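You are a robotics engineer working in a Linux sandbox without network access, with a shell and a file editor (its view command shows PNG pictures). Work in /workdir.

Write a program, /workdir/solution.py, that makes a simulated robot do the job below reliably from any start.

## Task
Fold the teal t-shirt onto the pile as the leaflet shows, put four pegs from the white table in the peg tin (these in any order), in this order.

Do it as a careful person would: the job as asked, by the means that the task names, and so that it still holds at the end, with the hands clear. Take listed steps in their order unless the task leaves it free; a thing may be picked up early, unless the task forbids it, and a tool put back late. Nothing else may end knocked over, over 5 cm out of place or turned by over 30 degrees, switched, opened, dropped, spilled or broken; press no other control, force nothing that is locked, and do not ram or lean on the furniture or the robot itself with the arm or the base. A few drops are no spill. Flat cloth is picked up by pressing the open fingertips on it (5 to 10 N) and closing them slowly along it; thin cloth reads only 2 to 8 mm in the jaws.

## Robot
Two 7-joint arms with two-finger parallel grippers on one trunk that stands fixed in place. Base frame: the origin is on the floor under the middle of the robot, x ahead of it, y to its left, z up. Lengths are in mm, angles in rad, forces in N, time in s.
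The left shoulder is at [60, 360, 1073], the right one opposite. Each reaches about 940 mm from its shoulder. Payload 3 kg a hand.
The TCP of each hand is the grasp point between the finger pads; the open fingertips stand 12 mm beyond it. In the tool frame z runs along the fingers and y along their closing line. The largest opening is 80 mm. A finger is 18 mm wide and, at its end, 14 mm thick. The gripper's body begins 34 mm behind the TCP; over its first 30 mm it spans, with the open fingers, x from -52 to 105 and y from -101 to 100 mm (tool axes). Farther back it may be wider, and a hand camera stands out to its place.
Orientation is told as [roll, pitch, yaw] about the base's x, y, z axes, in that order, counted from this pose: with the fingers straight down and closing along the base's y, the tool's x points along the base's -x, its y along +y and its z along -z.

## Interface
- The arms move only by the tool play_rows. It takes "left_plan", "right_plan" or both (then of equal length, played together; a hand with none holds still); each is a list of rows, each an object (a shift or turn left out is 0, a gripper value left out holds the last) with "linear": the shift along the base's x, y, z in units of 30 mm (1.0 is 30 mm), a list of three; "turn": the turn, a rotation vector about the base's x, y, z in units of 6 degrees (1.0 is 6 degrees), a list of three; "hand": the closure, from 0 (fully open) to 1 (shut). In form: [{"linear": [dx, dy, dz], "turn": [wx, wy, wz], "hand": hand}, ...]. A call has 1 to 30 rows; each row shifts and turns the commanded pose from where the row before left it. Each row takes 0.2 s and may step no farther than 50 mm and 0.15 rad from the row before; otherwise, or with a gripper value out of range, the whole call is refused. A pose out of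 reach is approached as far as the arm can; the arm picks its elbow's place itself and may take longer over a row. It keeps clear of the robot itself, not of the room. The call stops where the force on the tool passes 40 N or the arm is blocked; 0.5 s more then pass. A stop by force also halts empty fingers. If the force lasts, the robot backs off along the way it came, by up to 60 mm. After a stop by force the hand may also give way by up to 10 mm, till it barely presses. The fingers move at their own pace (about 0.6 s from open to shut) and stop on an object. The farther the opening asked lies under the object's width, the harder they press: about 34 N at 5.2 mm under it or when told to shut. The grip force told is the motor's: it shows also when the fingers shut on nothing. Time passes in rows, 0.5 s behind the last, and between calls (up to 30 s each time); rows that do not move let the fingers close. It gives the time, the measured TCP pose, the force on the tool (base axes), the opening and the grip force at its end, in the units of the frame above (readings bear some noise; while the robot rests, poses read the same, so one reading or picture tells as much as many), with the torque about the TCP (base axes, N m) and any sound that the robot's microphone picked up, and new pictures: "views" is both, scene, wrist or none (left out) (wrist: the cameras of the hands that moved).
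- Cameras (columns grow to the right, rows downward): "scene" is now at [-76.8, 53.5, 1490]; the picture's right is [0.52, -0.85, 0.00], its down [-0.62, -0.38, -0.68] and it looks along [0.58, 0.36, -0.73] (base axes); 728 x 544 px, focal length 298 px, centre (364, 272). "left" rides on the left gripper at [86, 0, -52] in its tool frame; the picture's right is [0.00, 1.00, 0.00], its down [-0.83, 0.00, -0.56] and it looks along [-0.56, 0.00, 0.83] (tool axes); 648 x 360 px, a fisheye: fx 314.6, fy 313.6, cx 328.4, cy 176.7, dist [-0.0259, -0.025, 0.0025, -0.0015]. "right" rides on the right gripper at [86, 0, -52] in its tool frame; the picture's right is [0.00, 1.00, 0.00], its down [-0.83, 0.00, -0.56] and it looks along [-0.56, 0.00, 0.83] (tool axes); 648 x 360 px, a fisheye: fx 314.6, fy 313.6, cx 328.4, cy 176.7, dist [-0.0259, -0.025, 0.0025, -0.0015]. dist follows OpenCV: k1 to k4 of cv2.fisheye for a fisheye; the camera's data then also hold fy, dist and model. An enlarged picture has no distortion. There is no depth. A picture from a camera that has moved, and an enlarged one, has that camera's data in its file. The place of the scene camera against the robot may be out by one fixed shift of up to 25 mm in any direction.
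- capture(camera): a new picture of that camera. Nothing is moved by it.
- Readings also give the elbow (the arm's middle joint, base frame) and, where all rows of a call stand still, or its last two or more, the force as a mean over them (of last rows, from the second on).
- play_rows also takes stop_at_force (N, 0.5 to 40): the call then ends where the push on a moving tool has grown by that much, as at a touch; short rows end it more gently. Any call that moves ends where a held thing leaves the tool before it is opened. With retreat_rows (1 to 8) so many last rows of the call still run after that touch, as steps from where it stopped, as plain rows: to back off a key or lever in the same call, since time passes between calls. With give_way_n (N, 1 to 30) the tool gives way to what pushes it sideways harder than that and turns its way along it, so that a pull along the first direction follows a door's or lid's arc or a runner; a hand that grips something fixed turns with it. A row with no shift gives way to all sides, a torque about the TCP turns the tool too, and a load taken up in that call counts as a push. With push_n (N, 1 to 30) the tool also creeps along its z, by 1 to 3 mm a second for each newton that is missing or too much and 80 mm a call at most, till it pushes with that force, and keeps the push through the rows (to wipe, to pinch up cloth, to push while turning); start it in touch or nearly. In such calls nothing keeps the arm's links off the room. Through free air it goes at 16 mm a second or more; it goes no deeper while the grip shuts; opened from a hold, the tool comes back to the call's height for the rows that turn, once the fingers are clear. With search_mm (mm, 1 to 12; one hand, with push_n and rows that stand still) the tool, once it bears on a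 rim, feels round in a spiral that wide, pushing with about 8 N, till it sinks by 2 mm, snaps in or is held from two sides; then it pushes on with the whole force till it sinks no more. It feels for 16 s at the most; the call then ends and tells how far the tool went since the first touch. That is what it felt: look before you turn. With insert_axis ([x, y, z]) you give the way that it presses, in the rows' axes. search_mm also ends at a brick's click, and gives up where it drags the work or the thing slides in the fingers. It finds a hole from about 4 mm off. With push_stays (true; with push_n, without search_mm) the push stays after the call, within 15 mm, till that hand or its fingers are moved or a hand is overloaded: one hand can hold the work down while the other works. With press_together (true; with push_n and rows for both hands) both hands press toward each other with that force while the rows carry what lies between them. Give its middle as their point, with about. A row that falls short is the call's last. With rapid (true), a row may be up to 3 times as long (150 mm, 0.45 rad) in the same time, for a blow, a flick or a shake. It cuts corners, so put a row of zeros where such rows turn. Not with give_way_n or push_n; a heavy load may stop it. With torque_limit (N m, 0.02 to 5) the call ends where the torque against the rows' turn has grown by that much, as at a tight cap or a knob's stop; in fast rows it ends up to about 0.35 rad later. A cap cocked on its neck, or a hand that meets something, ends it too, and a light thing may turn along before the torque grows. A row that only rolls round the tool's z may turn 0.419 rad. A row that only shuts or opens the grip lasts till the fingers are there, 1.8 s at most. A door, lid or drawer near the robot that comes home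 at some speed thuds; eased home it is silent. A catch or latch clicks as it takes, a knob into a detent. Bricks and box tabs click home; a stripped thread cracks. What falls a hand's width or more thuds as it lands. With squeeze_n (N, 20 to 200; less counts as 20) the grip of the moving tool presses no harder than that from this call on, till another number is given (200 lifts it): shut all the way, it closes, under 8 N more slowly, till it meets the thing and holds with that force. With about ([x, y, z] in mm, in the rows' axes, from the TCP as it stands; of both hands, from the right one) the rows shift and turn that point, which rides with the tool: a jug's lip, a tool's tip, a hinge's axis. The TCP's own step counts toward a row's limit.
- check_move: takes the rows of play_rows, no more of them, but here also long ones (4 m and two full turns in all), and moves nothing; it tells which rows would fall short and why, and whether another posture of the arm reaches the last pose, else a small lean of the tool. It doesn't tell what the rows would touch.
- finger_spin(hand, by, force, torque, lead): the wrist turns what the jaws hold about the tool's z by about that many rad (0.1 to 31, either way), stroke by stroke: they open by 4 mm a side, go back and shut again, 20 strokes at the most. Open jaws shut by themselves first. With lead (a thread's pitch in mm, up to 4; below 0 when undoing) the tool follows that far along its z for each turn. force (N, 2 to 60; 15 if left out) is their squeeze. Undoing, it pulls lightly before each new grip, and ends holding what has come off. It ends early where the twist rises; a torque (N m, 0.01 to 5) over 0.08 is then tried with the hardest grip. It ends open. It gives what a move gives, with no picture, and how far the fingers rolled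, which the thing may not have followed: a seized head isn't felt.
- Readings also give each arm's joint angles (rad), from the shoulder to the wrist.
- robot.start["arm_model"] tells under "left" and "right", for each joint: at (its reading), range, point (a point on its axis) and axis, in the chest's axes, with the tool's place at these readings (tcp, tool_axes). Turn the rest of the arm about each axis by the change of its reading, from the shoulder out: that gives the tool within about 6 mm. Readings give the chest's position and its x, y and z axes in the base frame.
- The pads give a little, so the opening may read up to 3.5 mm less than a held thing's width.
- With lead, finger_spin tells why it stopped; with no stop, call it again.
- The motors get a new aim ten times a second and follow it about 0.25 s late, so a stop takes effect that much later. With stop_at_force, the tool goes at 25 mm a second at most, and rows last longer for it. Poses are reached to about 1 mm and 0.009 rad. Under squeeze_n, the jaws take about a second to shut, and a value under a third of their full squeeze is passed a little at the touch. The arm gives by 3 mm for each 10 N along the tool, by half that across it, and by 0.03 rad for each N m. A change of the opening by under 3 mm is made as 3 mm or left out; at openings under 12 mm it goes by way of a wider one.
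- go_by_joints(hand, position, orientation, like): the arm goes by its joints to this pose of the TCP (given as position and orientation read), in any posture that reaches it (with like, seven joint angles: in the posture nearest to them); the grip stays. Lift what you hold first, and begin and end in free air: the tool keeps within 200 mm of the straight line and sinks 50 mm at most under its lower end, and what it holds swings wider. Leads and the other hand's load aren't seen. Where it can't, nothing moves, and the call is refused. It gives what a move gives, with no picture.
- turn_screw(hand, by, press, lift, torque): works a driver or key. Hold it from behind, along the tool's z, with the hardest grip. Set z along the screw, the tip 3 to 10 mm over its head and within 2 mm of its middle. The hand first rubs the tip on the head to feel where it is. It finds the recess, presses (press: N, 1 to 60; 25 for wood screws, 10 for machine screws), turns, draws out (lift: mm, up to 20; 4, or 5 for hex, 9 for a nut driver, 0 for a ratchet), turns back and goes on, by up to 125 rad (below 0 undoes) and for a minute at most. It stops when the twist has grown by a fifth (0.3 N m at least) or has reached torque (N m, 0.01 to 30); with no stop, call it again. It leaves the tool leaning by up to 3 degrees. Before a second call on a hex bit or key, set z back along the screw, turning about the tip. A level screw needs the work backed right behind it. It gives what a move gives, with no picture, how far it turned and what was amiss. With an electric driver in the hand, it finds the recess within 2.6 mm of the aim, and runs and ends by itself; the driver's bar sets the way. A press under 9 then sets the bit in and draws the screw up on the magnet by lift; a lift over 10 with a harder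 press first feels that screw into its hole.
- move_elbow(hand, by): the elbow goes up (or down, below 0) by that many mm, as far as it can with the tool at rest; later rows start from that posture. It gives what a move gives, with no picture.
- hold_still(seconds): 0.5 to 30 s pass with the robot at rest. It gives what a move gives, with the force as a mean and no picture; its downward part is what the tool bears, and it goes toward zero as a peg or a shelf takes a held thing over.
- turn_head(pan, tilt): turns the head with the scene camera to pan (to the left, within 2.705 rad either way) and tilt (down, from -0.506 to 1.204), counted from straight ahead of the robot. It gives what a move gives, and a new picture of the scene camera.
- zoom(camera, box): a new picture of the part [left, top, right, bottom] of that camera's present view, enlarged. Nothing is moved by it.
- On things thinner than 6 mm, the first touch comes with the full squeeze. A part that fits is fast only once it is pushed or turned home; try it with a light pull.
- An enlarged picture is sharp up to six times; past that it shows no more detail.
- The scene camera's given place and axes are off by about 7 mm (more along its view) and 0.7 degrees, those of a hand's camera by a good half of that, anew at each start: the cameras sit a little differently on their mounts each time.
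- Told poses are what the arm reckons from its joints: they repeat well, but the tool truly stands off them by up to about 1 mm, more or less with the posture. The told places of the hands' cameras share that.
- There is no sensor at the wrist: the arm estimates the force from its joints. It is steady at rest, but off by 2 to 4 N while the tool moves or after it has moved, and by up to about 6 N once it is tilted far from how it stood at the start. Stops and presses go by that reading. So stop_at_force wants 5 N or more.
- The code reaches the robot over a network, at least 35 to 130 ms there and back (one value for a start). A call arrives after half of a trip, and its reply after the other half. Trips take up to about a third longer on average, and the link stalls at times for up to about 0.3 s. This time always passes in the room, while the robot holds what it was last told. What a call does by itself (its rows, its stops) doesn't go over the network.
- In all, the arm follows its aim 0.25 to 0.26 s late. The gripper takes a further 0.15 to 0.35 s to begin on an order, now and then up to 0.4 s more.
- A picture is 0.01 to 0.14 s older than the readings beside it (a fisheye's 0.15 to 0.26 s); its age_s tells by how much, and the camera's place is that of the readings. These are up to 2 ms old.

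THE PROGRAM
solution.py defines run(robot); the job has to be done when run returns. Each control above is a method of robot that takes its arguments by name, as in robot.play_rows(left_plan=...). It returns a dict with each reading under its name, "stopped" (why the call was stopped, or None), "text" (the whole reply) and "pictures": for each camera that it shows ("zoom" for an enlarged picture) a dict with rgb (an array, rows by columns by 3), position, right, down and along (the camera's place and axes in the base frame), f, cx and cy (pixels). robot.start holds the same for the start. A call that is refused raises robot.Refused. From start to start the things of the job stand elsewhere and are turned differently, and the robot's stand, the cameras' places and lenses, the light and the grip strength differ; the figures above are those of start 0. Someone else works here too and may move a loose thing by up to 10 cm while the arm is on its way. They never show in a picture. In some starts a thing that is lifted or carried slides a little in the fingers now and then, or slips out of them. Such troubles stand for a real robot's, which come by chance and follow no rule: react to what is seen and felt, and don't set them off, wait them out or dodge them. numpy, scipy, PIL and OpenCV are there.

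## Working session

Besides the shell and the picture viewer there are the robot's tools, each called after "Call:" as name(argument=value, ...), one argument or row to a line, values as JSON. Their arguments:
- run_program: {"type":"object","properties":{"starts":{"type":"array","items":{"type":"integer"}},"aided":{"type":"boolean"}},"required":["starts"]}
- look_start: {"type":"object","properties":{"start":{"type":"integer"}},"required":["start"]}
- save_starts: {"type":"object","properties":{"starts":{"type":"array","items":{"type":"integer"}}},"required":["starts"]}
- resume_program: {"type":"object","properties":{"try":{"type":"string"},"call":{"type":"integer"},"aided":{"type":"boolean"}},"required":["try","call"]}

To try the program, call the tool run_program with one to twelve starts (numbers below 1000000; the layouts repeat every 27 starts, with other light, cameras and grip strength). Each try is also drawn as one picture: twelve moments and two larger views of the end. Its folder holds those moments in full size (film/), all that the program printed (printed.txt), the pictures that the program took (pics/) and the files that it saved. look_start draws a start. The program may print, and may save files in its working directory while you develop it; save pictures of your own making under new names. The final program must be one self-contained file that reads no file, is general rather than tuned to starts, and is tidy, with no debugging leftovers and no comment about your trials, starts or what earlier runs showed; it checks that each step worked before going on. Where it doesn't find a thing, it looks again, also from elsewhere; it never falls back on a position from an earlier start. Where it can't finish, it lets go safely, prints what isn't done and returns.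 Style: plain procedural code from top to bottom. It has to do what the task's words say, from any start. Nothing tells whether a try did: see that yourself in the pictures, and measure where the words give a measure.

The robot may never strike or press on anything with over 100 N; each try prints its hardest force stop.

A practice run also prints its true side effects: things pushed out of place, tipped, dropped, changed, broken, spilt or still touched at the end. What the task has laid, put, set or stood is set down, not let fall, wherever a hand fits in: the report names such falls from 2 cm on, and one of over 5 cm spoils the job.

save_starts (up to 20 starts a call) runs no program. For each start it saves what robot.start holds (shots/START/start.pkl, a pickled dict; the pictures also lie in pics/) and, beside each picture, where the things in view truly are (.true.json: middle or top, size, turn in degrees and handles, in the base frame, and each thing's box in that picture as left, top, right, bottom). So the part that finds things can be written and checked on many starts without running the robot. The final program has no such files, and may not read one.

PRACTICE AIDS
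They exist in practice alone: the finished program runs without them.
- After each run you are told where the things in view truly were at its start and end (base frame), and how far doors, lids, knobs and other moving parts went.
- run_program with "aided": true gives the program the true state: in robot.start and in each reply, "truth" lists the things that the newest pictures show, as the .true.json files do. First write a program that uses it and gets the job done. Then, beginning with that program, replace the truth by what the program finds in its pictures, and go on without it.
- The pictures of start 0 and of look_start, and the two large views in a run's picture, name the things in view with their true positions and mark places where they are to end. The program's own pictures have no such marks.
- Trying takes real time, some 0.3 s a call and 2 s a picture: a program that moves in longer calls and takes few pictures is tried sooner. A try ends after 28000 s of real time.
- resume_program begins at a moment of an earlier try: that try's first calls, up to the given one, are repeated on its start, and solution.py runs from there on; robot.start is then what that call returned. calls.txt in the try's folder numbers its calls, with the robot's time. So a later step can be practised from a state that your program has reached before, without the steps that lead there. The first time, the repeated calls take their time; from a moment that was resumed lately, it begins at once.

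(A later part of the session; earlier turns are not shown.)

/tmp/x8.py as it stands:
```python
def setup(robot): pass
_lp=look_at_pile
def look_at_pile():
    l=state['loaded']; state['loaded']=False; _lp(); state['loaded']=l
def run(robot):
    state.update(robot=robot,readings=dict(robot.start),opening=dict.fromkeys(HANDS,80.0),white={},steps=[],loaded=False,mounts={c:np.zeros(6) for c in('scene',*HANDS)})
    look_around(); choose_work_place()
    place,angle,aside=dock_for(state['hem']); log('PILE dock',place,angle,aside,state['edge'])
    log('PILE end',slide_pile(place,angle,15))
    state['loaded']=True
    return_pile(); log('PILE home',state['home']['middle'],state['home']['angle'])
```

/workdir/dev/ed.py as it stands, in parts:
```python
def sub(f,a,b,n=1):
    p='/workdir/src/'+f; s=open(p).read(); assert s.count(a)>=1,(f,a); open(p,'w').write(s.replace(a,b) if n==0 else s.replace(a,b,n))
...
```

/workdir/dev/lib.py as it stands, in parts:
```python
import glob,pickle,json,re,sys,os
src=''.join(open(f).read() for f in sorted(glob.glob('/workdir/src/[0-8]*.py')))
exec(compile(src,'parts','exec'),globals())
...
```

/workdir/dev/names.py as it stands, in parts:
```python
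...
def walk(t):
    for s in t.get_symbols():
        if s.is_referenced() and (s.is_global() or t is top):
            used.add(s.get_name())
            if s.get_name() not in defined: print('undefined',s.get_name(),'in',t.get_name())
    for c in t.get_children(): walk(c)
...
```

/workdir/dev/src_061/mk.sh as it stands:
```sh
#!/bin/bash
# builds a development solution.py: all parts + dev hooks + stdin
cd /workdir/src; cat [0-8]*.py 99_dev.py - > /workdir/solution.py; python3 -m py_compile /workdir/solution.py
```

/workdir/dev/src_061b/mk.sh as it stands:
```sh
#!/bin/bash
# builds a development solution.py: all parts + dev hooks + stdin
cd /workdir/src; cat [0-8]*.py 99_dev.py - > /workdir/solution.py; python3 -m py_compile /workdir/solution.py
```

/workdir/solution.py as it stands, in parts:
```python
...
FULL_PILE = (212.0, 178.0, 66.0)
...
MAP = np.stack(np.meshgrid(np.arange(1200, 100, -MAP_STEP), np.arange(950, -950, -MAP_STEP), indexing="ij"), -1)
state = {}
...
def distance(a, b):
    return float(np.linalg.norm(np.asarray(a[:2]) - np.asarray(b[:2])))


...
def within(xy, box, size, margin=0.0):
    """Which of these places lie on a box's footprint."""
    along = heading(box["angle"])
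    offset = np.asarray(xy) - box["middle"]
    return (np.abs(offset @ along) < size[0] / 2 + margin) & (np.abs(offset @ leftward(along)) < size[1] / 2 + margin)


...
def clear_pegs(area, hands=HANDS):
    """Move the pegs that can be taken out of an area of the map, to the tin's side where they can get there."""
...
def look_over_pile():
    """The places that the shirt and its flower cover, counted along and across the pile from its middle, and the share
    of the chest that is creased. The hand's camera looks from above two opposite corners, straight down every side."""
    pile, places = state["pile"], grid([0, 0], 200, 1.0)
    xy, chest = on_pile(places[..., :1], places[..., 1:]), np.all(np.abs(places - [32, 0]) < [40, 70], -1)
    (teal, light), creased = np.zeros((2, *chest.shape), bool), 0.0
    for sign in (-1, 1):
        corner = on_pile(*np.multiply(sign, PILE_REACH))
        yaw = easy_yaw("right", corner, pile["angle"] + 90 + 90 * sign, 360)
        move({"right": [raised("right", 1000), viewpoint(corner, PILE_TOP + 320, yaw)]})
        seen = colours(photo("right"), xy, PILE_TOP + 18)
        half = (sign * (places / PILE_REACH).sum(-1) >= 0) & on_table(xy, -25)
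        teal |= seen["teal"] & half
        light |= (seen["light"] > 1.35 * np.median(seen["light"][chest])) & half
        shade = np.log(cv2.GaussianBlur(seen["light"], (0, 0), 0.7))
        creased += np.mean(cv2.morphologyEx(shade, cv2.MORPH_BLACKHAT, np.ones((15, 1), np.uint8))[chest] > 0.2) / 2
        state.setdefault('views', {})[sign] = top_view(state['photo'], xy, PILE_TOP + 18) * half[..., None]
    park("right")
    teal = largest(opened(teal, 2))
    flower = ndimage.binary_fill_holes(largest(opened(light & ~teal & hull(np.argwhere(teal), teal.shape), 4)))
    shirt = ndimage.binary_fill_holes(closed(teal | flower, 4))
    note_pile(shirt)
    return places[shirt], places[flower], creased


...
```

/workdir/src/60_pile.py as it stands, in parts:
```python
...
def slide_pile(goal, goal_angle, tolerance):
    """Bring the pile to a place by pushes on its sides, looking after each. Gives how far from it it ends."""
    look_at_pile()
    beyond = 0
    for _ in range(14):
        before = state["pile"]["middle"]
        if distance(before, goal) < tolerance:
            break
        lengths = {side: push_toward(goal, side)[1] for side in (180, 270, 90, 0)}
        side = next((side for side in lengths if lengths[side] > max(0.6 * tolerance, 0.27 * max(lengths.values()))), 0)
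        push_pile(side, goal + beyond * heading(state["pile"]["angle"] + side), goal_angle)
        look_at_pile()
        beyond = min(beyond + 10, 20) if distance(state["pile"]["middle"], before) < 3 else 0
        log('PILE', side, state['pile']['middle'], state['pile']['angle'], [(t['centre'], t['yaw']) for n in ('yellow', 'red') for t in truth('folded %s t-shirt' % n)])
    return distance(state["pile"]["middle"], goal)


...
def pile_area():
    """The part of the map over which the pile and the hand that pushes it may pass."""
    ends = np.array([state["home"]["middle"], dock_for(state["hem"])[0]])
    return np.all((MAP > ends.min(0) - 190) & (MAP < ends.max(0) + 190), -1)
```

Call:
run_program(
  starts=[8,12,15,16,23,3,17,26],
  aided=true,
)

```text
start 8: the program ran to its end; ended at 133 s after 72 calls; force stops 0; side effects: line peg on the floor; picture: runs/062_start8/film.png
truly, at the start (base frame, mm): teal t-shirt middle [664.0, -200.0, 763.0], its own corners (two of the hem, then the upper outer ends) [[634.0, -201.0, 751.0], [623.0, -220.0, 741.0], [704.0, -257.0, 741.0], [581.0, -137.0, 741.0]], the middle of its top edge [717.0, -166.0, 742.0], 22% lying open; peg middle [699.0, 354.0, 748.0], turned 60.0 degrees; peg tin inside top [794.0, 183.0, 744.0], turned -6.0 degrees; peg middle [765.0, -46.0, 748.0], turned 65.0 degrees; peg middle [536.0, -392.0, 748.0], turned -94.0 degrees; peg middle [503.0, -676.0, 748.0], turned -70.0 degrees; peg tin middle [794.0, 183.0, 762.0], turned -6.0 degrees
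truly, at the end (base frame, mm): teal t-shirt middle [714.0, -262.0, 761.0], its own corners (two of the hem, then the upper outer ends) [[677.0, -277.0, 755.0], [684.0, -282.0, 742.0], [772.0, -264.0, 741.0], [606.0, -252.0, 741.0]], the middle of its top edge [731.0, -177.0, 742.0], 23% lying open; peg middle [699.0, 354.0, 748.0], turned 60.0 degrees; peg tin inside top [794.0, 183.0, 744.0], turned -6.0 degrees; peg middle [765.0, -46.0, 748.0], turned 65.0 degrees; peg middle [-31.0, -489.0, 8.0], turned -84.0 degrees; peg middle [503.0, -676.0, 748.0], turned -70.0 degrees

start 12: the program crashed; ended at 1070 s after 400 calls; force stops 4, the hardest at 40 N; side effects: child pile was pushed out of place; picture: runs/062_start12/film.png
truly, at the start (base frame, mm): teal t-shirt middle [779.0, -60.0, 763.0], its own corners (two of the hem, then the upper outer ends) [[750.0, -67.0, 751.0], [742.0, -87.0, 741.0], [828.0, -110.0, 741.0], [687.0, -12.0, 741.0]], the middle of its top edge [826.0, -18.0, 742.0], 22% lying open; peg middle [799.0, -536.0, 748.0], turned 90.0 degrees; peg tin inside top [690.0, 569.0, 744.0], turned -17.0 degrees; peg middle [659.0, -585.0, 748.0], turned 27.0 degrees; peg middle [596.0, 175.0, 748.0], turned -109.0 degrees; peg middle [599.0, -34.0, 748.0], turned 85.0 degrees; folded yellow t-shirt middle [767.0, -345.0, 771.0], turned -117.0 degrees; folded red t-shirt middle [761.0, -347.0, 750.0], turned -119.0 degrees
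truly, at the end (base frame, mm): teal t-shirt middle [809.0, -22.0, 763.0], its own corners (two of the hem, then the upper outer ends) [[788.0, -12.0, 750.0], [774.0, -28.0, 743.0], [836.0, -95.0, 741.0], [738.0, 53.0, 741.0]], the middle of its top edge [865.0, -3.0, 741.0], 21% lying open; peg middle [611.0, 11.0, 748.0], turned 92.0 degrees; peg tin inside top [690.0, 569.0, 744.0], turned -17.0 degrees; peg middle [659.0, -585.0, 748.0], turned 27.0 degrees; peg middle [596.0, 175.0, 748.0], turned -109.0 degrees; peg middle [799.0, -536.0, 748.0], turned 90.0 degrees
Traceback (most recent call last):
  File "solution.py", line 1622, in run
    return_pile(); log('PILE home',state['home']['middle'],state['home']['angle'])
    ~~~~~~~~~~~^^
  File "solution.py", line 806, in return_pile
    raise GiveUp("the pile could not be slid back to its place")
<run_path>.GiveUp: the pile could not be slid back to its place

start 15: the program ran to its end; ended at 57 s after 44 calls; force stops 0; side effects: none; picture: runs/062_start15/film.png
truly, at the start (base frame, mm): teal t-shirt middle [586.0, 115.0, 763.0], its own corners (two of the hem, then the upper outer ends) [[556.0, 114.0, 751.0], [545.0, 95.0, 741.0], [626.0, 58.0, 741.0], [503.0, 178.0, 741.0]], the middle of its top edge [639.0, 149.0, 742.0], 22% lying open; peg middle [508.0, 299.0, 748.0], turned -60.0 degrees; peg tin inside top [543.0, 709.0, 744.0], turned -94.0 degrees; peg middle [714.0, -20.0, 748.0], turned 135.0 degrees; peg middle [622.0, 398.0, 748.0], turned 137.0 degrees; peg middle [499.0, -72.0, 748.0], turned 6.0 degrees; peg tin middle [543.0, 709.0, 762.0], turned -94.0 degrees; folded yellow t-shirt middle [579.0, -279.0, 771.0], turned -113.0 degrees; leaflet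 middle [987.0, 49.0, 873.0], turned -83.0 degrees; folded red t-shirt middle [573.0, -281.0, 750.0], turned -116.0 degrees
truly, at the end (base frame, mm): teal t-shirt middle [586.0, 115.0, 763.0], its own corners (two of the hem, then the upper outer ends) [[556.0, 114.0, 751.0], [545.0, 95.0, 741.0], [626.0, 58.0, 741.0], [503.0, 178.0, 741.0]], the middle of its top edge [639.0, 149.0, 742.0], 22% lying open; peg middle [508.0, 299.0, 748.0], turned -60.0 degrees; peg tin inside top [543.0, 709.0, 744.0], turned -94.0 degrees; peg middle [714.0, -20.0, 748.0], turned 135.0 degrees; peg middle [622.0, 398.0, 748.0], turned 137.0 degrees; peg middle [499.0, -72.0, 748.0], turned 6.0 degrees; peg tin middle [543.0, 709.0, 762.0], turned -94.0 degrees

start 16: the program ran to its end; ended at 87 s after 57 calls; force stops 0; side effects: none; picture: runs/062_start16/film.png
truly, at the start (base frame, mm): teal t-shirt middle [570.0, -31.0, 763.0], its own corners (two of the hem, then the upper outer ends) [[540.0, -27.0, 751.0], [526.0, -42.0, 741.0], [598.0, -94.0, 741.0], [500.0, 47.0, 741.0]], the middle of its top edge [628.0, -7.0, 742.0], 22% lying open; peg middle [638.0, -215.0, 748.0], turned 179.0 degrees; peg middle [536.0, -655.0, 748.0], turned 88.0 degrees; peg middle [592.0, 190.0, 748.0], turned -26.0 degrees; peg middle [583.0, 337.0, 748.0], turned -89.0 degrees; folded yellow t-shirt middle [667.0, -464.0, 771.0], turned -63.0 degrees; folded red t-shirt middle [669.0, -475.0, 750.0], turned -66.0 degrees; leaflet middle [915.0, -17.0, 873.0], turned -89.0 degrees
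truly, at the end (base frame, mm): teal t-shirt middle [570.0, -31.0, 763.0], its own corners (two of the hem, then the upper outer ends) [[540.0, -27.0, 751.0], [526.0, -42.0, 741.0], [598.0, -94.0, 741.0], [500.0, 47.0, 741.0]], the middle of its top edge [628.0, -7.0, 742.0], 22% lying open; peg middle [638.0, -215.0, 748.0], turned 179.0 degrees; peg tin inside top [910.0, 453.0, 744.0], turned 18.0 degrees; peg middle [536.0, -655.0, 748.0], turned 88.0 degrees; peg middle [592.0, 190.0, 748.0], turned -26.0 degrees; peg middle [583.0, 337.0, 748.0], turned -89.0 degrees; folded yellow t-shirt middle [660.0, -465.0, 771.0], turned -63.0 degrees

start 23: the program ran to its end; ended at 617 s after 276 calls; force stops 0; side effects: none; picture: runs/062_start23/film.png
truly, at the start (base frame, mm): teal t-shirt middle [710.0, -154.0, 763.0], its own corners (two of the hem, then the upper outer ends) [[681.0, -164.0, 751.0], [675.0, -183.0, 741.0], [762.0, -201.0, 741.0], [614.0, -114.0, 741.0]], the middle of its top edge [753.0, -109.0, 742.0], 22% lying open; peg middle [572.0, -588.0, 748.0], turned 47.0 degrees; peg tin inside top [893.0, 335.0, 744.0], turned -98.0 degrees; peg middle [713.0, -241.0, 748.0], turned -17.0 degrees; peg middle [679.0, 412.0, 748.0], turned 103.0 degrees; peg middle [650.0, 3.0, 748.0], turned -29.0 degrees; peg tin middle [893.0, 335.0, 762.0], turned -98.0 degrees; folded yellow t-shirt middle [753.0, -537.0, 771.0], turned -82.0 degrees; folded red t-shirt middle [755.0, -540.0, 750.0], turned -84.0 degrees
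truly, at the end (base frame, mm): teal t-shirt middle [765.0, -375.0, 757.0], its own corners (two of the hem, then the upper outer ends) [[729.0, -408.0, 748.0], [759.0, -429.0, 741.0], [853.0, -429.0, 741.0], [663.0, -364.0, 741.0]], the middle of its top edge [807.0, -312.0, 742.0], 23% lying open; peg middle [538.0, -649.0, 748.0], turned 41.0 degrees; peg tin inside top [893.0, 335.0, 744.0], turned -98.0 degrees; peg middle [679.0, 412.0, 748.0], turned 103.0 degrees; peg middle [630.0, 68.0, 748.0], turned 47.0 degrees

start 3: the program ran to its end; ended at 253 s after 117 calls; force stops 0; side effects: none; picture: runs/062_start3/film.png
truly, at the start (base frame, mm): teal t-shirt middle [702.0, -48.0, 763.0], its own corners (two of the hem, then the upper outer ends) [[673.0, -45.0, 751.0], [659.0, -62.0, 741.0], [734.0, -110.0, 741.0], [628.0, 26.0, 741.0]], the middle of its top edge [759.0, -21.0, 742.0], 22% lying open; peg middle [538.0, 247.0, 748.0], turned 112.0 degrees; peg tin inside top [855.0, 344.0, 744.0], turned 74.0 degrees; peg middle [496.0, -105.0, 748.0], turned -82.0 degrees; peg middle [599.0, -276.0, 748.0], turned 164.0 degrees; peg middle [641.0, 416.0, 748.0], turned -99.0 degrees; folded yellow t-shirt middle [640.0, -432.0, 771.0], turned -106.0 degrees; folded red t-shirt middle [635.0, -440.0, 750.0], turned -109.0 degrees; leaflet middle [999.0, -143.0, 873.0], turned -88.0 degrees
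truly, at the end (base frame, mm): teal t-shirt middle [702.0, -48.0, 763.0], its own corners (two of the hem, then the upper outer ends) [[673.0, -45.0, 751.0], [659.0, -62.0, 741.0], [734.0, -110.0, 741.0], [628.0, 26.0, 741.0]], the middle of its top edge [759.0, -21.0, 742.0], 22% lying open; peg middle [624.0, -310.0, 748.0], turned 149.0 degrees; peg tin inside top [855.0, 344.0, 744.0], turned 74.0 degrees; peg middle [492.0, -96.0, 748.0], turned -80.0 degrees; peg middle [641.0, 416.0, 748.0], turned -99.0 degrees; peg middle [538.0, 247.0, 748.0], turned 112.0 degrees; folded yellow t-shirt middle [638.0, -429.0, 771.0], turned -101.0 degrees

start 17: the program ran to its end; ended at 64 s after 45 calls; force stops 0; side effects: none; picture: runs/062_start17/film.png
truly, at the start (base frame, mm): teal t-shirt middle [715.0, -99.0, 763.0], its own corners (two of the hem, then the upper outer ends) [[687.0, -89.0, 751.0], [669.0, -101.0, 741.0], [728.0, -168.0, 741.0], [663.0, -9.0, 741.0]], the middle of its top edge [777.0, -89.0, 742.0], 22% lying open; peg middle [619.0, -360.0, 748.0], turned -179.0 degrees; peg tin inside top [786.0, 402.0, 744.0], turned -89.0 degrees; peg middle [691.0, -286.0, 748.0], turned -102.0 degrees; peg middle [502.0, -26.0, 748.0], turned -93.0 degrees; peg middle [785.0, 173.0, 748.0], turned 162.0 degrees; peg tin middle [786.0, 402.0, 762.0], turned -89.0 degrees
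truly, at the end (base frame, mm): teal t-shirt middle [715.0, -99.0, 763.0], its own corners (two of the hem, then the upper outer ends) [[687.0, -89.0, 751.0], [669.0, -101.0, 741.0], [728.0, -168.0, 741.0], [663.0, -9.0, 741.0]], the middle of its top edge [777.0, -89.0, 742.0], 22% lying open; peg middle [635.0, -427.0, 748.0], turned -179.0 degrees; peg tin inside top [786.0, 402.0, 744.0], turned -89.0 degrees; peg middle [702.0, -261.0, 748.0], turned -113.0 degrees; peg middle [502.0, -26.0, 748.0], turned -93.0 degrees; peg middle [785.0, 173.0, 748.0], turned 162.0 degrees; folded yellow t-shirt middle [619.0, -519.0, 771.0], turned -85.0 degrees; folded red t-shirt middle [622.0, -527.0, 750.0], turned -88.0 degrees

start 26: the program ran to its end; ended at 26 s after 32 calls; force stops 0; side effects: none; picture: runs/062_start26/film.png
truly, at the start (base frame, mm): teal t-shirt middle [701.0, 129.0, 763.0], its own corners (two of the hem, then the upper outer ends) [[671.0, 135.0, 751.0], [656.0, 120.0, 741.0], [725.0, 64.0, 741.0], [635.0, 210.0, 741.0]], the middle of its top edge [760.0, 150.0, 742.0], 22% lying open; peg middle [529.0, 56.0, 748.0], turned -118.0 degrees; peg tin inside top [717.0, 414.0, 744.0], turned 137.0 degrees; peg middle [687.0, -144.0, 748.0], turned 41.0 degrees; peg middle [530.0, 495.0, 748.0], turned -120.0 degrees; peg middle [494.0, 176.0, 748.0], turned -27.0 degrees; folded yellow t-shirt middle [631.0, -333.0, 771.0], turned -63.0 degrees; folded red t-shirt middle [633.0, -344.0, 750.0], turned -66.0 degrees; peg tin middle [717.0, 414.0, 762.0], turned 137.0 degrees
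truly, at the end (base frame, mm): teal t-shirt middle [701.0, 129.0, 763.0], its own corners (two of the hem, then the upper outer ends) [[671.0, 135.0, 751.0], [656.0, 120.0, 741.0], [725.0, 64.0, 741.0], [635.0, 210.0, 741.0]], the middle of its top edge [760.0, 150.0, 742.0], 22% lying open; peg middle [529.0, 56.0, 748.0], turned -118.0 degrees; peg tin inside top [717.0, 414.0, 744.0], turned 137.0 degrees; peg middle [687.0, -144.0, 748.0], turned 41.0 degrees; peg middle [530.0, 495.0, 748.0], turned -120.0 degrees; peg middle [494.0, 176.0, 748.0], turned -27.0 degrees
```

```bash
cd /workdir; for s in 8 12 23 3 15 16 17 26; do d=runs/062_start$s; echo "== $d"; grep -E "PILE|passed its" $d/log.txt | sed -E 's/^\[[^]]*\]//' | cut -c1-150 | head -32; done
```

```text
== runs/062_start8
 PILE dock [550.0, -290.0] -2.0 90 [431.0, 0.0]
 PILE 180 [511.1, -363.2] -3.0 [([513.0, -362.0, 771.0], -94.0), ([524.0, -378.0, 750.0], -97.0)]
 PILE 90 [515.4, -283.8] 3.0 []
 PILE 0 [548.7, -288.6] 1.0 []
 PILE end 1.9
 PILE 270 [545.9, -514.8] -29.0 [([547.0, -515.0, 771.0], -120.0), ([546.0, -513.0, 750.0], -117.0)]
 PILE 90 [593.3, -435.7] -29.0 [([594.0, -436.0, 771.0], -119.0), ([594.0, -434.0, 750.0], -116.0)]
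 PILE 0 [775.5, -536.0] -30.0 []
 PILE home [780.4, -537.4] -28.0
== runs/062_start12
 PILE dock [660.0, -120.0] -7.8 180 [527.0, 0.0]
 PILE 180 [618.0, -253.6] -7.0 []
 PILE 90 [643.2, -115.7] -3.0 []
 PILE 0 [657.9, -116.7] -3.0 []
 PILE end 3.9
 #53 r [664, 4, 766, -83, -2, -20] F[-0.2, 1.2, -0.1] o80.0 g0.1 stopped in row 5 (right hand): the force on the tool passed its limit at 40 N (the re
 PILE 270 [657.7, -122.1] -1.0 []
 PILE 270 [657.8, -122.5] -1.0 []
 #70 r [661, 19, 767, -81, -1, -20] F[0.0, -0.2, 1.1] o80.0 g0.1 stopped in row 5 (right hand): the force on the tool passed its limit at 40 N (the re
 PILE 270 [658.1, -127.9] 1.0 []
 PILE 270 [658.4, -128.2] 1.0 []
 PILE 270 [658.1, -128.0] 1.0 []
 #95 r [657, 5, 768, -82, 0, -20] F[-0.9, -0.5, 1.5] o80.0 g0.1 stopped in row 6 (right hand): the force on the tool passed its limit at 40 N (the rea
 PILE 270 [658.8, -132.7] 3.0 []
 PILE 270 [658.6, -132.7] 3.0 []
 PILE 270 [658.4, -132.8] 2.0 []
 PILE 270 [658.4, -132.6] 2.0 []
 PILE 270 [658.7, -132.5] 3.0 []
 PILE 270 [658.6, -132.7] 3.0 []
 PILE 270 [658.8, -132.6] 2.0 []
 PILE 270 [658.8, -132.8] 2.0 []
 PILE 270 [658.6, -132.3] 2.0 []
 PILE 270 [657.7, -130.4] 3.0 []
 PILE 270 [658.1, -130.2] 3.0 []
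 PILE 270 [657.9, -130.2] 3.0 []
 PILE 270 [657.8, -130.3] 3.0 []
 PILE 270 [657.8, -130.2] 3.0 []
 PILE 270 [657.7, -130.3] 3.0 []
 PILE 270 [657.8, -130.1] 3.0 []
 PILE 270 [657.8, -130.3] 3.0 []
 PILE 270 [658.0, -130.3] 3.0 []
 #246 r [650, 24, 768, -81, 0, -20] F[-1.3, 0.5, 0.9] o80.0 g0.0 stopped in row 3 (right hand): the force on the tool passed its limit at 40 N (the re
== runs/062_start23
 PILE dock [660.0, -200.0] 8.0 120 [529.0, 0.0]
 PILE 90 [664.4, -203.0] 8.0 []
 PILE end 5.3
 PILE 270 [664.9, -546.7] -42.0 [([665.0, -548.0, 771.0], -132.0), ([661.0, -546.0, 750.0], -131.0)]
 PILE 90 [664.9, -546.4] -42.0 [([665.0, -548.0, 771.0], -132.0), ([661.0, -546.0, 750.0], -131.0)]
 PILE 90 [665.2, -546.8] -42.0 [([665.0, -548.0, 771.0], -132.0), ([661.0, -546.0, 750.0], -131.0)]
 PILE 90 [665.0, -546.5] -42.0 [([665.0, -548.0, 771.0], -132.0), ([661.0, -546.0, 750.0], -131.0)]
 PILE 90 [664.9, -546.5] -42.0 [([665.0, -548.0, 771.0], -132.0), ([661.0, -546.0, 750.0], -131.0)]
 PILE 90 [713.6, -489.7] -32.0 []
 PILE 270 [684.1, -525.5] -34.0 [([685.0, -526.0, 771.0], -125.0)]
 PILE 90 [684.1, -525.3] -34.0 [([685.0, -526.0, 771.0], -125.0)]
 PILE 90 [683.8, -525.6] -34.0 [([685.0, -526.0, 771.0], -125.0)]
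 PILE 90 [684.2, -525.7] -34.0 [([685.0, -526.0, 771.0], -125.0)]
 PILE 90 [684.2, -525.2] -34.0 [([685.0, -526.0, 771.0], -125.0)]
 PILE 90 [684.3, -525.4] -34.0 [([685.0, -526.0, 771.0], -125.0)]
 PILE 90 [684.0, -525.3] -34.0 [([685.0, -526.0, 771.0], -125.0)]
 PILE 90 [684.1, -525.6] -34.0 [([685.0, -526.0, 771.0], -125.0)]
 PILE 90 [683.9, -525.4] -34.0 [([685.0, -526.0, 771.0], -125.0)]
 PILE 90 [684.1, -525.4] -34.0 [([685.0, -526.0, 771.0], -125.0)]
 PILE 90 [684.5, -525.3] -34.0 [([685.0, -526.0, 771.0], -125.0)]
 PILE 90 [684.0, -525.6] -34.0 [([685.0, -526.0, 771.0], -125.0)]
 PILE 90 [684.3, -525.6] -34.0 [([685.0, -526.0, 771.0], -125.0)]
 PILE 90 [684.4, -525.6] -34.0 [([685.0, -526.0, 771.0], -125.0)]
 PILE 90 [684.4, -525.5] -34.0 [([685.0, -526.0, 771.0], -125.0)]
 PILE 90 [684.2, -525.5] -34.0 [([685.0, -526.0, 771.0], -125.0)]
 PILE 90 [684.2, -525.4] -34.0 [([685.0, -526.0, 771.0], -125.0)]
 PILE 90 [684.2, -525.5] -34.0 [([685.0, -526.0, 771.0], -125.0)]
 PILE 90 [684.0, -525.5] -34.0 [([685.0, -526.0, 771.0], -125.0)]
 PILE 90 [684.1, -525.4] -34.0 [([685.0, -526.0, 771.0], -125.0)]
 PILE 90 [707.3, -492.3] -27.0 []
 PILE 270 [685.1, -528.3] -31.0 [([686.0, -529.0, 771.0], -121.0)]
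 PILE 270 [712.9, -551.4] -14.0 []
== runs/062_start3
 PILE dock [560.0, -280.0] -2.9 30 [431.0, 0.0]
 PILE 180 [529.1, -389.9] -1.0 [([530.0, -389.0, 771.0], -91.0), ([538.0, -401.0, 750.0], -93.0)]
 PILE 90 [544.6, -272.6] 3.0 []
 PILE 0 [556.9, -273.4] 3.0 []
 PILE end 7.3
 PILE 270 [556.9, -273.5] 3.0 []
 PILE 270 [556.8, -273.2] 3.0 []
 PILE 270 [556.9, -273.4] 3.0 []
 PILE 270 [556.9, -273.5] 3.0 []
 PILE 270 [556.8, -273.1] 3.0 []
 PILE 270 [557.1, -273.4] 3.0 []
 PILE 270 [574.7, -436.1] -19.0 [([576.0, -436.0, 771.0], -110.0), ([575.0, -444.0, 750.0], -113.0)]
 PILE 90 [579.6, -407.8] -11.0 [([581.0, -407.0, 771.0], -101.0), ([582.0, -420.0, 750.0], -104.0)]
 PILE 0 [636.5, -429.1] -11.0 [([638.0, -429.0, 771.0], -101.0)]
 PILE home [638.4, -431.7] -16.0
== runs/062_start15
 PILE dock [540.0, -250.0] -19.3 0 [383.0, 0.0]
 PILE 180 [531.0, -254.6] -17.0 []
 PILE end 10.1
 PILE 0 [571.9, -272.9] -19.0 []
 PILE home [578.2, -278.3] -23.0
== runs/062_start16
 PILE dock [580.0, -380.0] 27.0 0 [383.0, 0.0]
 PILE 180 [626.2, -484.2] 29.0 [([626.0, -481.0, 771.0], -60.0), ([635.0, -490.0, 750.0], -63.0)]
 PILE 90 [573.6, -380.3] 32.0 [([574.0, -377.0, 771.0], -58.0)]
 PILE end 6.4
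 PILE 270 [632.8, -477.1] 24.0 [([633.0, -474.0, 771.0], -65.0), ([642.0, -480.0, 750.0], -66.0)]
 PILE 0 [659.8, -468.0] 27.0 [([660.0, -465.0, 771.0], -63.0)]
 PILE home [666.6, -466.6] 27.0
== runs/062_start17
 PILE dock [570.0, -330.0] 13.0 0 [431.0, 0.0]
 PILE 90 [571.2, -327.3] 17.0 []
 PILE end 3.0
 PILE 270 [617.0, -522.0] 6.0 [([619.0, -519.0, 771.0], -85.0), ([622.0, -527.0, 750.0], -88.0)]
 PILE home [635.8, -523.0] 13.0
== runs/062_start26
 PILE dock [620.0, -340.0] 27.0 0 [433.0, 0.0]
 PILE end 12.8
 PILE home [632.1, -335.8] 27.0
```

```bash
cd /workdir; for s in 12 23 3; do d=runs/062_start$s; echo "== $d"; sed -n '/PILE end/,$p' $d/log.txt | sed -E 's/J\[[^]]*\]//g' | cut -c1-170 | head -34; done
```

```text
== runs/062_start12
[73s 96r] PILE end 3.9
[78s 99r] #51 r [664, 21, 821, -81, -1, -20] F[-0.3, 0.7, 0.3] o80.0 g0.0 
[81s 107r] #52 r [666, 20, 766, -80, -2, -20] F[-0.7, -2.3, 7.9] o80.0 g0.0 
[82s 114r] #53 r [664, 4, 766, -83, -2, -20] F[-0.2, 1.2, -0.1] o80.0 g0.1 stopped in row 5 (right hand): the force on the tool passed its limit at 40 N (the readings are
[85s 119r] #54 r [660, 34, 899, -80, 1, 0] F[0.8, -0.3, -1.0] o80.0 g0.2 
[90s 123r] #55 r [391, -600, 1101, 0, 0, 0] F[-0.2, 0.6, -0.7] o80.0 g0.0  
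[93s 126r] PILE 270 [657.7, -122.1] -1.0 []
[97s 128r] #58 r [660, 15, 819, -81, 0, -20] F[-0.9, 1.2, -1.1] o80.0 g0.1 
[101s 135r] #59 r [661, 14, 767, -81, -1, -20] F[0.0, 0.6, -0.7] o80.0 g0.0 stopped in row 2 (right hand): the force on the tool changed by as much as was asked; the comm
[103s 140r] #60 r [660, 39, 820, -79, 0, -20] F[-1.5, 1.7, -0.9] o80.0 g0.0 
[106s 148r] #61 r [661, 40, 767, -79, -1, -20] F[-0.5, 0.0, -0.2] o80.0 g0.1 stopped in row 2 (right hand): the force on the tool changed by as much as was asked; the com
[109s 153r] #62 r [651, 95, 899, -75, 1, 0] F[-1.8, -0.3, -0.9] o80.0 g0.1 
[114s 156r] #63 r [390, -600, 1101, 0, 0, 0] F[-1.6, 0.8, -0.8] o80.0 g0.1  
[117s 160r] PILE 270 [657.8, -122.5] -1.0 []
[122s 163r] #66 r [660, 15, 821, -81, 0, -20] F[-0.7, 0.3, 0.8] o80.0 g0.0 
[125s 170r] #67 r [661, 15, 767, -81, -1, -20] F[-1.1, -1.9, 2.1] o80.0 g0.2 stopped in row 2 (right hand): the force on the tool changed by as much as was asked; the com
[128s 175r] #68 r [659, 39, 819, -80, 0, -20] F[-0.5, 0.2, -1.2] o80.0 g0.0 
[130s 180r] #69 r [661, 40, 767, -79, -1, -20] F[-3.1, -2.4, 9.0] o80.0 g0.1 
[132s 187r] #70 r [661, 19, 767, -81, -1, -20] F[0.0, -0.2, 1.1] o80.0 g0.1 stopped in row 5 (right hand): the force on the tool passed its limit at 40 N (the readings ar
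[134s 193r] #71 r [653, 74, 899, -77, 1, 0] F[-1.3, 0.3, 0.3] o80.0 g0.1 
[139s 196r] #72 r [389, -599, 1102, 0, 0, 0] F[-0.8, 0.2, -0.5] o80.0 g0.2  
[142s 198r] PILE 270 [658.1, -127.9] 1.0 []
[146s 202r] #75 r [656, 9, 820, -81, 0, -20] F[-0.5, 0.7, -1.5] o80.0 g0.0 
[150s 208r] #76 r [657, 8, 768, -81, 0, -20] F[-1.6, -0.2, 0.2] o80.0 g0.1 stopped in row 2 (right hand): the force on the tool changed by as much as was asked; the comma
[152s 210r] #77 r [655, 34, 820, -80, 1, -20] F[-0.9, -1.0, -0.5] o80.0 g0.1 
[155s 215r] #78 r [655, 34, 768, -79, 0, -20] F[0.3, -0.8, 0.6] o80.0 g0.1 stopped in row 2 (right hand): the force on the tool changed by as much as was asked; the comma
[157s 217r] #79 r [644, 88, 900, -76, 0, 0] F[-0.4, -0.2, -0.2] o80.0 g0.1 
[161s 219r] #80 r [390, -600, 1100, 0, 0, 0] F[0.8, 1.0, 0.5] o80.0 g0.0  
[164s 221r] PILE 270 [658.4, -128.2] 1.0 []
[169s 224r] #83 r [656, 7, 820, -82, 0, -20] F[-0.3, 0.7, 0.3] o80.0 g0.1 
[172s 228r] #84 r [656, 9, 769, -81, 0, -20] F[-0.5, 0.0, 0.4] o80.0 g0.1 stopped in row 2 (right hand): the force on the tool changed by as much as was asked; the comman
[174s 231r] #85 r [656, 33, 819, -79, 1, -20] F[-0.6, -0.4, -0.5] o80.0 g0.0 
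[178s 236r] #86 r [657, 35, 768, -79, 0, -20] F[-0.4, 1.6, 1.1] o80.0 g0.1 stopped in row 2 (right hand): the force on the tool changed by as much as was asked; the comma
[180s 238r] #87 r [645, 90, 899, -76, 0, -1] F[0.0, 1.2, -0.9] o80.0 g0.1 
== runs/062_start23
[46s 78r] PILE end 5.3
[50s 82r] #40 r [644, -68, 820, -81, 3, -20] F[-2.4, -0.9, 0.1] o79.9 g0.1 
[54s 100r] #41 r [644, -68, 763, -81, 4, -20] F[-1.3, 1.0, 5.1] o79.9 g0.2 stopped in row 2 (right hand): the force on the tool changed by as much as was asked; the comma
[56s 108r] #42 r [638, -44, 819, -81, 3, -20] F[-2.5, -0.9, 0.3] o79.9 g0.0 
[59s 122r] #43 r [640, -42, 761, -81, 4, -20] F[-2.6, -1.7, 8.3] o79.5 g0.0 
[66s 172r] #44 r [711, -325, 760, -81, 4, -19] F[-3.9, 3.8, 13.0] o79.9 g0.1 
[69s 192r] #45 r [740, -431, 760, -82, 4, -20] F[-1.8, 3.4, 15.3] o79.9 g0.1 
[71s 202r] #46 r [730, -379, 893, -81, -1, 0] F[-1.8, -0.7, 0.5] o79.9 g0.0 
[74s 205r] #47 r [392, -601, 1100, 0, 0, 0] F[-1.1, -1.2, -0.3] o79.9 g0.1  
[77s 207r] PILE 270 [664.9, -546.7] -42.0 [([665.0, -548.0, 771.0], -132.0), ([661.0, -546.0, 750.0], -131.0)]
[80s 209r] #50 r [574, -648, 820, 48, 14, 15] F[-2.8, 0.4, -0.4] o79.9 g0.0 
[83s 211r] #51 r [573, -649, 770, 48, 13, 15] F[-3.2, 0.4, 1.5] o79.9 g0.0 stopped in row 2 (right hand): the force on the tool changed by as much as was asked; the comma
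[86s 212r] #52 r [556, -667, 820, 48, 13, 15] F[-1.3, 0.8, -0.5] o79.9 g0.0 
[89s 215r] #53 r [556, -667, 770, 48, 13, 15] F[-2.6, 0.6, 0.9] o79.9 g0.0 stopped in row 2 (right hand): the force on the tool changed by as much as was asked; the comma
[91s 216r] #54 r [519, -708, 898, 48, 0, 0] F[-1.7, 0.0, -1.5] o79.9 g0.1 
[93s 218r] #55 r [390, -600, 1101, 0, 0, -1] F[-2.5, -1.2, -0.3] o79.9 g0.0 
[93s 219r] PILE 90 [664.9, -546.4] -42.0 [([665.0, -548.0, 771.0], -132.0), ([661.0, -546.0, 750.0], -131.0)]
[96s 220r] #57 r [574, -647, 820, 48, 13, 15] F[-1.8, 0.1, -0.9] o79.9 g0.0 
[99s 222r] #58 r [573, -648, 771, 48, 13, 15] F[-2.8, -0.5, 0.9] o79.9 g0.0 stopped in row 2 (right hand): the force on the tool changed by as much as was asked; the comm
[102s 224r] #59 r [557, -666, 819, 48, 14, 14] F[-3.0, -0.7, -0.4] o79.9 g0.1 
[105s 226r] #60 r [556, -668, 769, 48, 13, 15] F[-2.4, 1.0, 2.3] o79.9 g0.0 stopped in row 2 (right hand): the force on the tool changed by as much as was asked; the comm
[108s 227r] #61 r [520, -708, 900, 48, 1, 0] F[-0.8, -0.8, 0.8] o79.9 g0.0 
[110s 228r] #62 r [389, -600, 1100, 0, 0, 0] F[-1.2, -0.9, -1.0] o79.9 g0.0 
[110s 229r] PILE 90 [665.2, -546.8] -42.0 [([665.0, -548.0, 771.0], -132.0), ([661.0, -546.0, 750.0], -131.0)]
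[113s 231r] #64 r [573, -649, 821, 48, 13, 15] F[-1.7, -0.1, -0.8] o79.9 g0.1 
[116s 232r] #65 r [573, -648, 770, 48, 13, 15] F[-3.7, -0.5, 0.7] o79.9 g0.0 stopped in row 2 (right hand): the force on the tool changed by as much as was asked; the com
[119s 234r] #66 r [558, -667, 820, 48, 14, 14] F[-2.2, -1.2, -2.0] o79.9 g0.1 
[122s 237r] #67 r [557, -667, 770, 48, 13, 15] F[-1.9, -0.3, 0.5] o79.9 g0.0 stopped in row 2 (right hand): the force on the tool changed by as much as was asked; the com
[124s 238r] #68 r [520, -708, 899, 48, 0, 0] F[-1.4, -0.2, -0.2] o79.9 g0.1 
[126s 240r] #69 r [390, -600, 1100, 0, 0, 0] F[-3.1, -1.0, -0.6] o79.9 g0.1 
[128s 241r] PILE 90 [665.0, -546.5] -42.0 [([665.0, -548.0, 771.0], -132.0), ([661.0, -546.0, 750.0], -131.0)]
[131s 242r] #72 r [574, -648, 821, 48, 14, 15] F[-3.1, 0.3, -1.0] o79.9 g0.0 
[134s 244r] #73 r [573, -649, 770, 48, 13, 15] F[-3.2, -0.2, 0.3] o79.9 g0.1 stopped in row 2 (right hand): the force on the tool changed by as much as was asked; the com
[136s 246r] #74 r [557, -666, 820, 48, 14, 15] F[-3.7, 1.1, -1.0] o79.9 g0.0 
== runs/062_start3
[70s 74r] PILE end 7.3
[74s 77r] #51 r [550, -136, 821, -87, 1, -19] F[-0.8, -0.1, 0.0] o80.1 g0.0  
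[77s 79r] #52 r [550, -137, 770, -87, 1, -20] F[-1.0, -0.8, 0.6] o80.1 g0.0  stopped in row 2 (right hand): the force on the tool changed by as much as was asked; the com
[80s 80r] #53 r [548, -112, 819, -86, 1, -20] F[0.6, -0.7, -1.8] o80.1 g0.2  
[83s 84r] #54 r [548, -111, 770, -86, 1, -20] F[-1.0, 0.8, 1.5] o80.1 g0.0  stopped in row 2 (right hand): the force on the tool changed by as much as was asked; the comm
[85s 88r] #55 r [544, -56, 900, -81, 0, 0] F[0.2, 0.9, -2.2] o80.1 g0.0  
[89s 89r] #56 r [390, -600, 1100, 0, 0, 0] F[0.3, 1.8, -2.9] o80.1 g0.0  
[92s 92r] PILE 270 [556.9, -273.5] 3.0 []
[97s 95r] #59 r [550, -138, 820, -87, 1, -20] F[-0.6, 1.1, -1.4] o80.1 g0.0  
[100s 97r] #60 r [550, -137, 770, -87, 1, -20] F[-0.7, 1.9, 0.2] o79.8 g0.1  stopped in row 2 (right hand): the force on the tool changed by as much as was asked; the com
[103s 98r] #61 r [548, -110, 820, -86, 1, -20] F[-2.1, 1.3, -1.7] o80.1 g0.1  
[106s 103r] #62 r [549, -112, 770, -86, 1, -20] F[-0.9, 1.0, 0.2] o80.1 g0.0  stopped in row 2 (right hand): the force on the tool changed by as much as was asked; the co
[108s 107r] #63 r [544, -56, 900, -81, 0, 0] F[0.6, 0.7, -1.8] o80.1 g0.1  
[112s 109r] #64 r [390, -600, 1099, 0, 0, 0] F[1.8, -0.3, -2.0] o80.1 g0.0  
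[115s 111r] PILE 270 [556.8, -273.2] 3.0 []
[120s 114r] #67 r [548, -135, 820, -87, 1, -20] F[-0.8, -0.4, -1.5] o80.1 g0.0  
[123s 116r] #68 r [550, -136, 770, -87, 1, -20] F[0.2, -2.0, 0.1] o80.1 g0.0  stopped in row 2 (right hand): the force on the tool changed by as much as was asked; the co
[125s 118r] #69 r [548, -113, 820, -86, 1, -20] F[0.7, -1.0, -0.7] o80.1 g0.0  
[128s 122r] #70 r [548, -111, 770, -86, 1, -20] F[-0.4, 0.0, 1.3] o80.1 g0.0  stopped in row 2 (right hand): the force on the tool changed by as much as was asked; the co
[130s 127r] #71 r [544, -56, 900, -81, 0, 0] F[0.8, 0.3, -1.8] o80.1 g0.0  
[135s 129r] #72 r [391, -602, 1100, 0, 0, 0] F[0.9, 0.1, -0.7] o80.1 g0.0  
[138s 132r] PILE 270 [556.9, -273.4] 3.0 []
[142s 134r] #75 r [550, -136, 820, -87, 1, -20] F[-2.4, -1.6, 0.1] o80.1 g0.1  
[145s 136r] #76 r [551, -136, 770, -87, 1, -20] F[1.7, 0.0, 3.2] o80.1 g0.2  stopped in row 2 (right hand): the force on the tool changed by as much as was asked; the com
[148s 139r] #77 r [548, -113, 819, -86, 1, -20] F[-0.9, -0.1, -2.4] o80.1 g0.1  
[151s 143r] #78 r [548, -111, 770, -86, 1, -20] F[-1.0, 0.4, -0.9] o80.1 g0.1  stopped in row 2 (right hand): the force on the tool changed by as much as was asked; the c
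[153s 147r] #79 r [545, -56, 900, -80, 0, 0] F[-0.2, 2.5, 0.3] o80.1 g0.0  
[156s 149r] #80 r [390, -601, 1099, 0, 0, 0] F[0.2, 0.8, -1.0] o80.1 g0.0  
[159s 153r] PILE 270 [556.9, -273.5] 3.0 []
[164s 157r] #83 r [550, -136, 820, -87, 1, -20] F[-1.7, -0.7, -2.1] o80.1 g0.1 
[167s 160r] #84 r [550, -136, 770, -87, 1, -20] F[-0.8, 0.1, 0.7] o80.1 g0.2  stopped in row 2 (right hand): the force on the tool changed by as much as was asked; the co
[169s 162r] #85 r [547, -112, 819, -86, 2, -20] F[-0.9, -1.2, -0.6] o80.1 g0.0  
[172s 166r] #86 r [548, -112, 770, -86, 1, -20] F[-1.5, 0.2, -0.7] o80.1 g0.1  stopped in row 2 (right hand): the force on the tool changed by as much as was asked; the c
[174s 169r] #87 r [544, -57, 900, -81, 0, 0] F[1.4, 0.3, 0.3] o80.1 g0.0  
```

View /workdir/runs/062_start12/film.png

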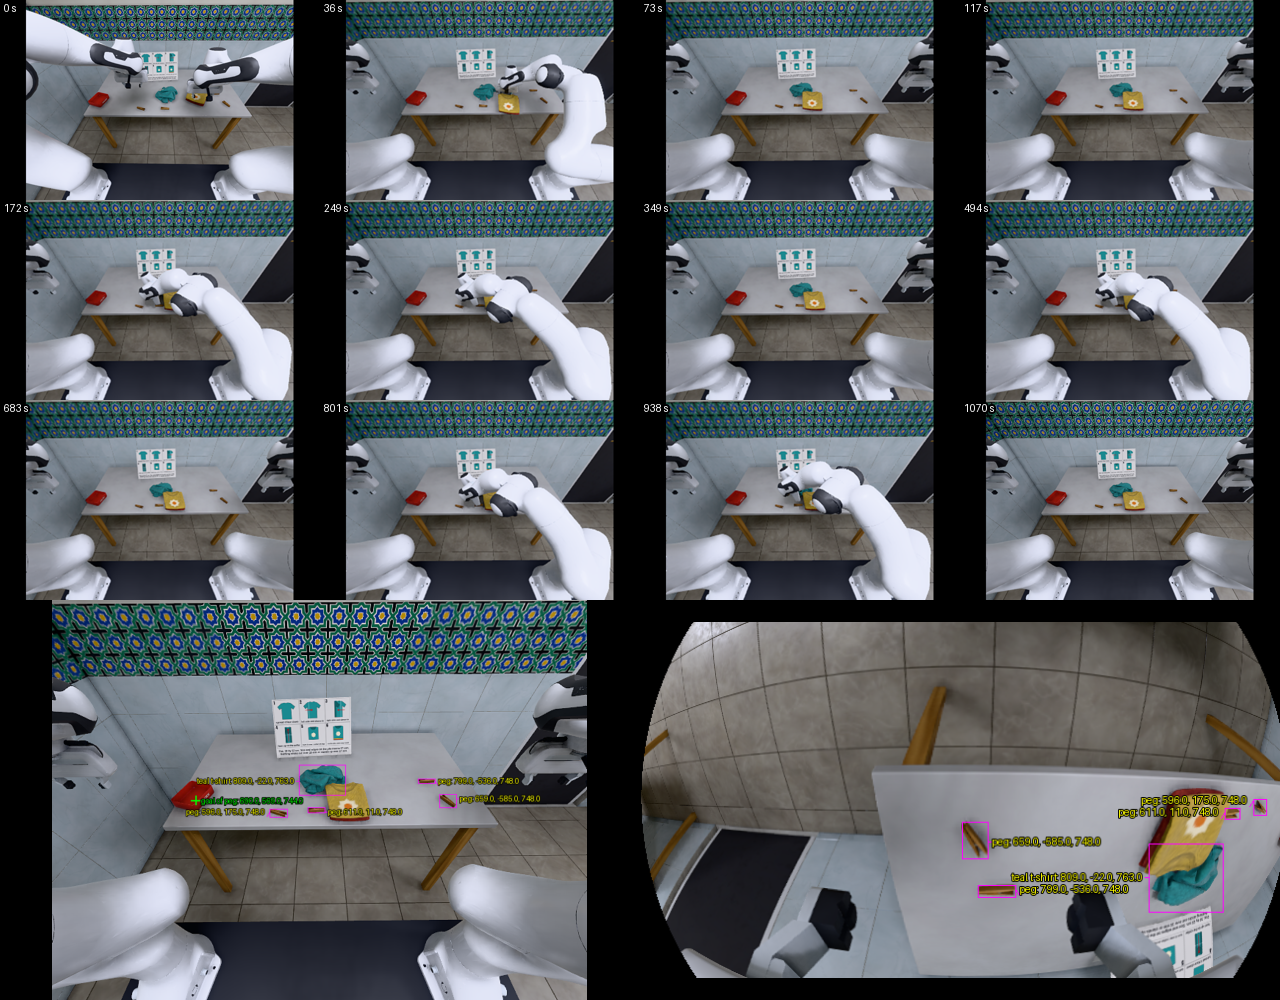

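```bash
cd /workdir; cat > /tmp/e.py <<'E'
from ed import *
sub('60_pile.py','''        beyond = min(beyond + 10, 20) if distance(state["pile"]["middle"], before) < 3 else 0
''','''        beyond = min(beyond + 10, 20) if distance(state["pile"]["middle"], before) < 3 else 0
        if beyond:
            clear_pegs((pile_area() | within(MAP, state["pile"], FULL_PILE, 140)) & ~within(MAP, state["pile"], FULL_PILE))
''')
sub('60_pile.py','''    """Bring the pile to a place by pushes on its sides, looking after each. Gives how far from it it ends."""
''','''    """Bring the pile to a place by pushes on its sides, looking after each. If one has not moved it, pegs are
    cleared from around it and the next goes farther. Gives how far from the place it ends."""
''')
E
cd dev && PYTHONPATH=. python3 /tmp/e.py
cat > /workdir/dev/final.py <<'E'
"""build the final solution.py: src parts without the development hooks"""
import ast,glob,re,sys
s=''.join(open(f).read() for f in sorted(glob.glob('/workdir/src/[0-8]*.py')))
drop=set()
for n in ast.walk(ast.parse(s)):
    if isinstance(n,ast.Expr) and isinstance(n.value,ast.Call) and isinstance(n.value.func,ast.Name) and n.value.func.id in('note','note_pile','log','hanging','setup','after','snap','dump'):
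        drop|=set(range(n.lineno,n.end_lineno+1))
    if isinstance(n,ast.Assign) and "setdefault('views'" in ast.get_source_segment(s,n): drop|=set(range(n.lineno,n.end_lineno+1))
s=''.join(l for i,l in enumerate(s.splitlines(True),1) if i not in drop)
s=re.sub(r'\n+(# -{20,}[^\n]*)\n+',r'\n\n\n\1\n\n',s)
open(sys.argv[1],'w').write(s)
t=ast.parse(s); import builtins
top={n.name for n in t.body if isinstance(n,(ast.FunctionDef,ast.ClassDef))}|{x.id for n in t.body if isinstance(n,ast.Assign) for x in ast.walk(n) if isinstance(x,ast.Name) and isinstance(x.ctx,ast.Store)}|{(a.asname or a.name) for n in t.body if isinstance(n,(ast.Import,ast.ImportFrom)) for a in n.names}
used={x.id for x in ast.walk(t) if isinstance(x,ast.Name) and isinstance(x.ctx,ast.Load)}
print('unused globals',top-used)
for f in t.body:
    if isinstance(f,ast.FunctionDef):
        st={x.id for x in ast.walk(f) if isinstance(x,ast.Name) and isinstance(x.ctx,ast.Store)}|{x.arg for x in ast.walk(f) if isinstance(x,ast.arg)}|{x.name for x in ast.walk(f) if isinstance(x,(ast.FunctionDef,ast.ExceptHandler)) and x is not f}
        ld={x.id for x in ast.walk(f) if isinstance(x,ast.Name) and isinstance(x.ctx,ast.Load)}
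        if st-ld-{'_',None}: print(f.name,'unused',st-ld-{'_',None})
        if ld-st-top-set(dir(builtins)): print(f.name,'UNDEFINED',ld-st-top-set(dir(builtins)))
        if st&top: print(f.name,'shadows',st&top)
print(len(s.splitlines()),'lines; longest',max(map(len,s.splitlines())))
E
python3 final.py /tmp/final.py; grep -nE "'|truth|note|log\(|hemline|open\(" /tmp/final.py | grep -v '"""' | head -20
cat >> /tmp/x8.py <<'E'
_c2=call
def call(c,**a):
    if state['readings']['time']>215: raise SystemExit(0)
    return _c2(c,**a)
E
cd ../src; ./mk.sh < /tmp/x8.py
```

```text
unused globals {'run'}
distance shadows {'a', 'b'}
with_reach shadows {'a'}
move shadows {'b', 'a'}
fit_mount shadows {'spread'}
straight_hem shadows {'b', 'a'}
1536 lines; longest 140
3:Lengths are in mm and angles in degrees. A hand's pose is [x, y, z, yaw, lean x, lean y, opening]:
1448:        shade = np.log(cv2.GaussianBlur(seen["light"], (0, 0), 0.7))
```

Call:
run_program(
  starts=[3],
  aided=true,
)

```text
start 3: the program ran to its end; ended at 96 s after 58 calls; force stops 0; side effects: none; picture: runs/063_start3/film.png
truly, at the start (base frame, mm): teal t-shirt middle [702.0, -48.0, 763.0], its own corners (two of the hem, then the upper outer ends) [[673.0, -45.0, 751.0], [659.0, -62.0, 741.0], [734.0, -110.0, 741.0], [628.0, 26.0, 741.0]], the middle of its top edge [759.0, -21.0, 742.0], 22% lying open; peg middle [538.0, 247.0, 748.0], turned 112.0 degrees; peg tin inside top [855.0, 344.0, 744.0], turned 74.0 degrees; peg middle [496.0, -105.0, 748.0], turned -82.0 degrees; peg middle [599.0, -276.0, 748.0], turned 164.0 degrees; peg middle [641.0, 416.0, 748.0], turned -99.0 degrees; folded yellow t-shirt middle [640.0, -432.0, 771.0], turned -106.0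 degrees; folded red t-shirt middle [635.0, -440.0, 750.0], turned -109.0 degrees; leaflet middle [999.0, -143.0, 873.0], turned -88.0 degrees
truly, at the end (base frame, mm): teal t-shirt middle [702.0, -48.0, 763.0], its own corners (two of the hem, then the upper outer ends) [[673.0, -45.0, 751.0], [659.0, -62.0, 741.0], [734.0, -110.0, 741.0], [628.0, 26.0, 741.0]], the middle of its top edge [759.0, -21.0, 742.0], 22% lying open; peg middle [619.0, -331.0, 748.0], turned 149.0 degrees; peg tin inside top [855.0, 344.0, 744.0], turned 74.0 degrees; peg middle [496.0, -99.0, 748.0], turned -83.0 degrees; peg middle [641.0, 416.0, 748.0], turned -99.0 degrees; peg middle [538.0, 247.0, 748.0], turned 112.0 degrees; folded yellow t-shirt middle [633.0, -436.0, 771.0], turned -103.0 degrees
```

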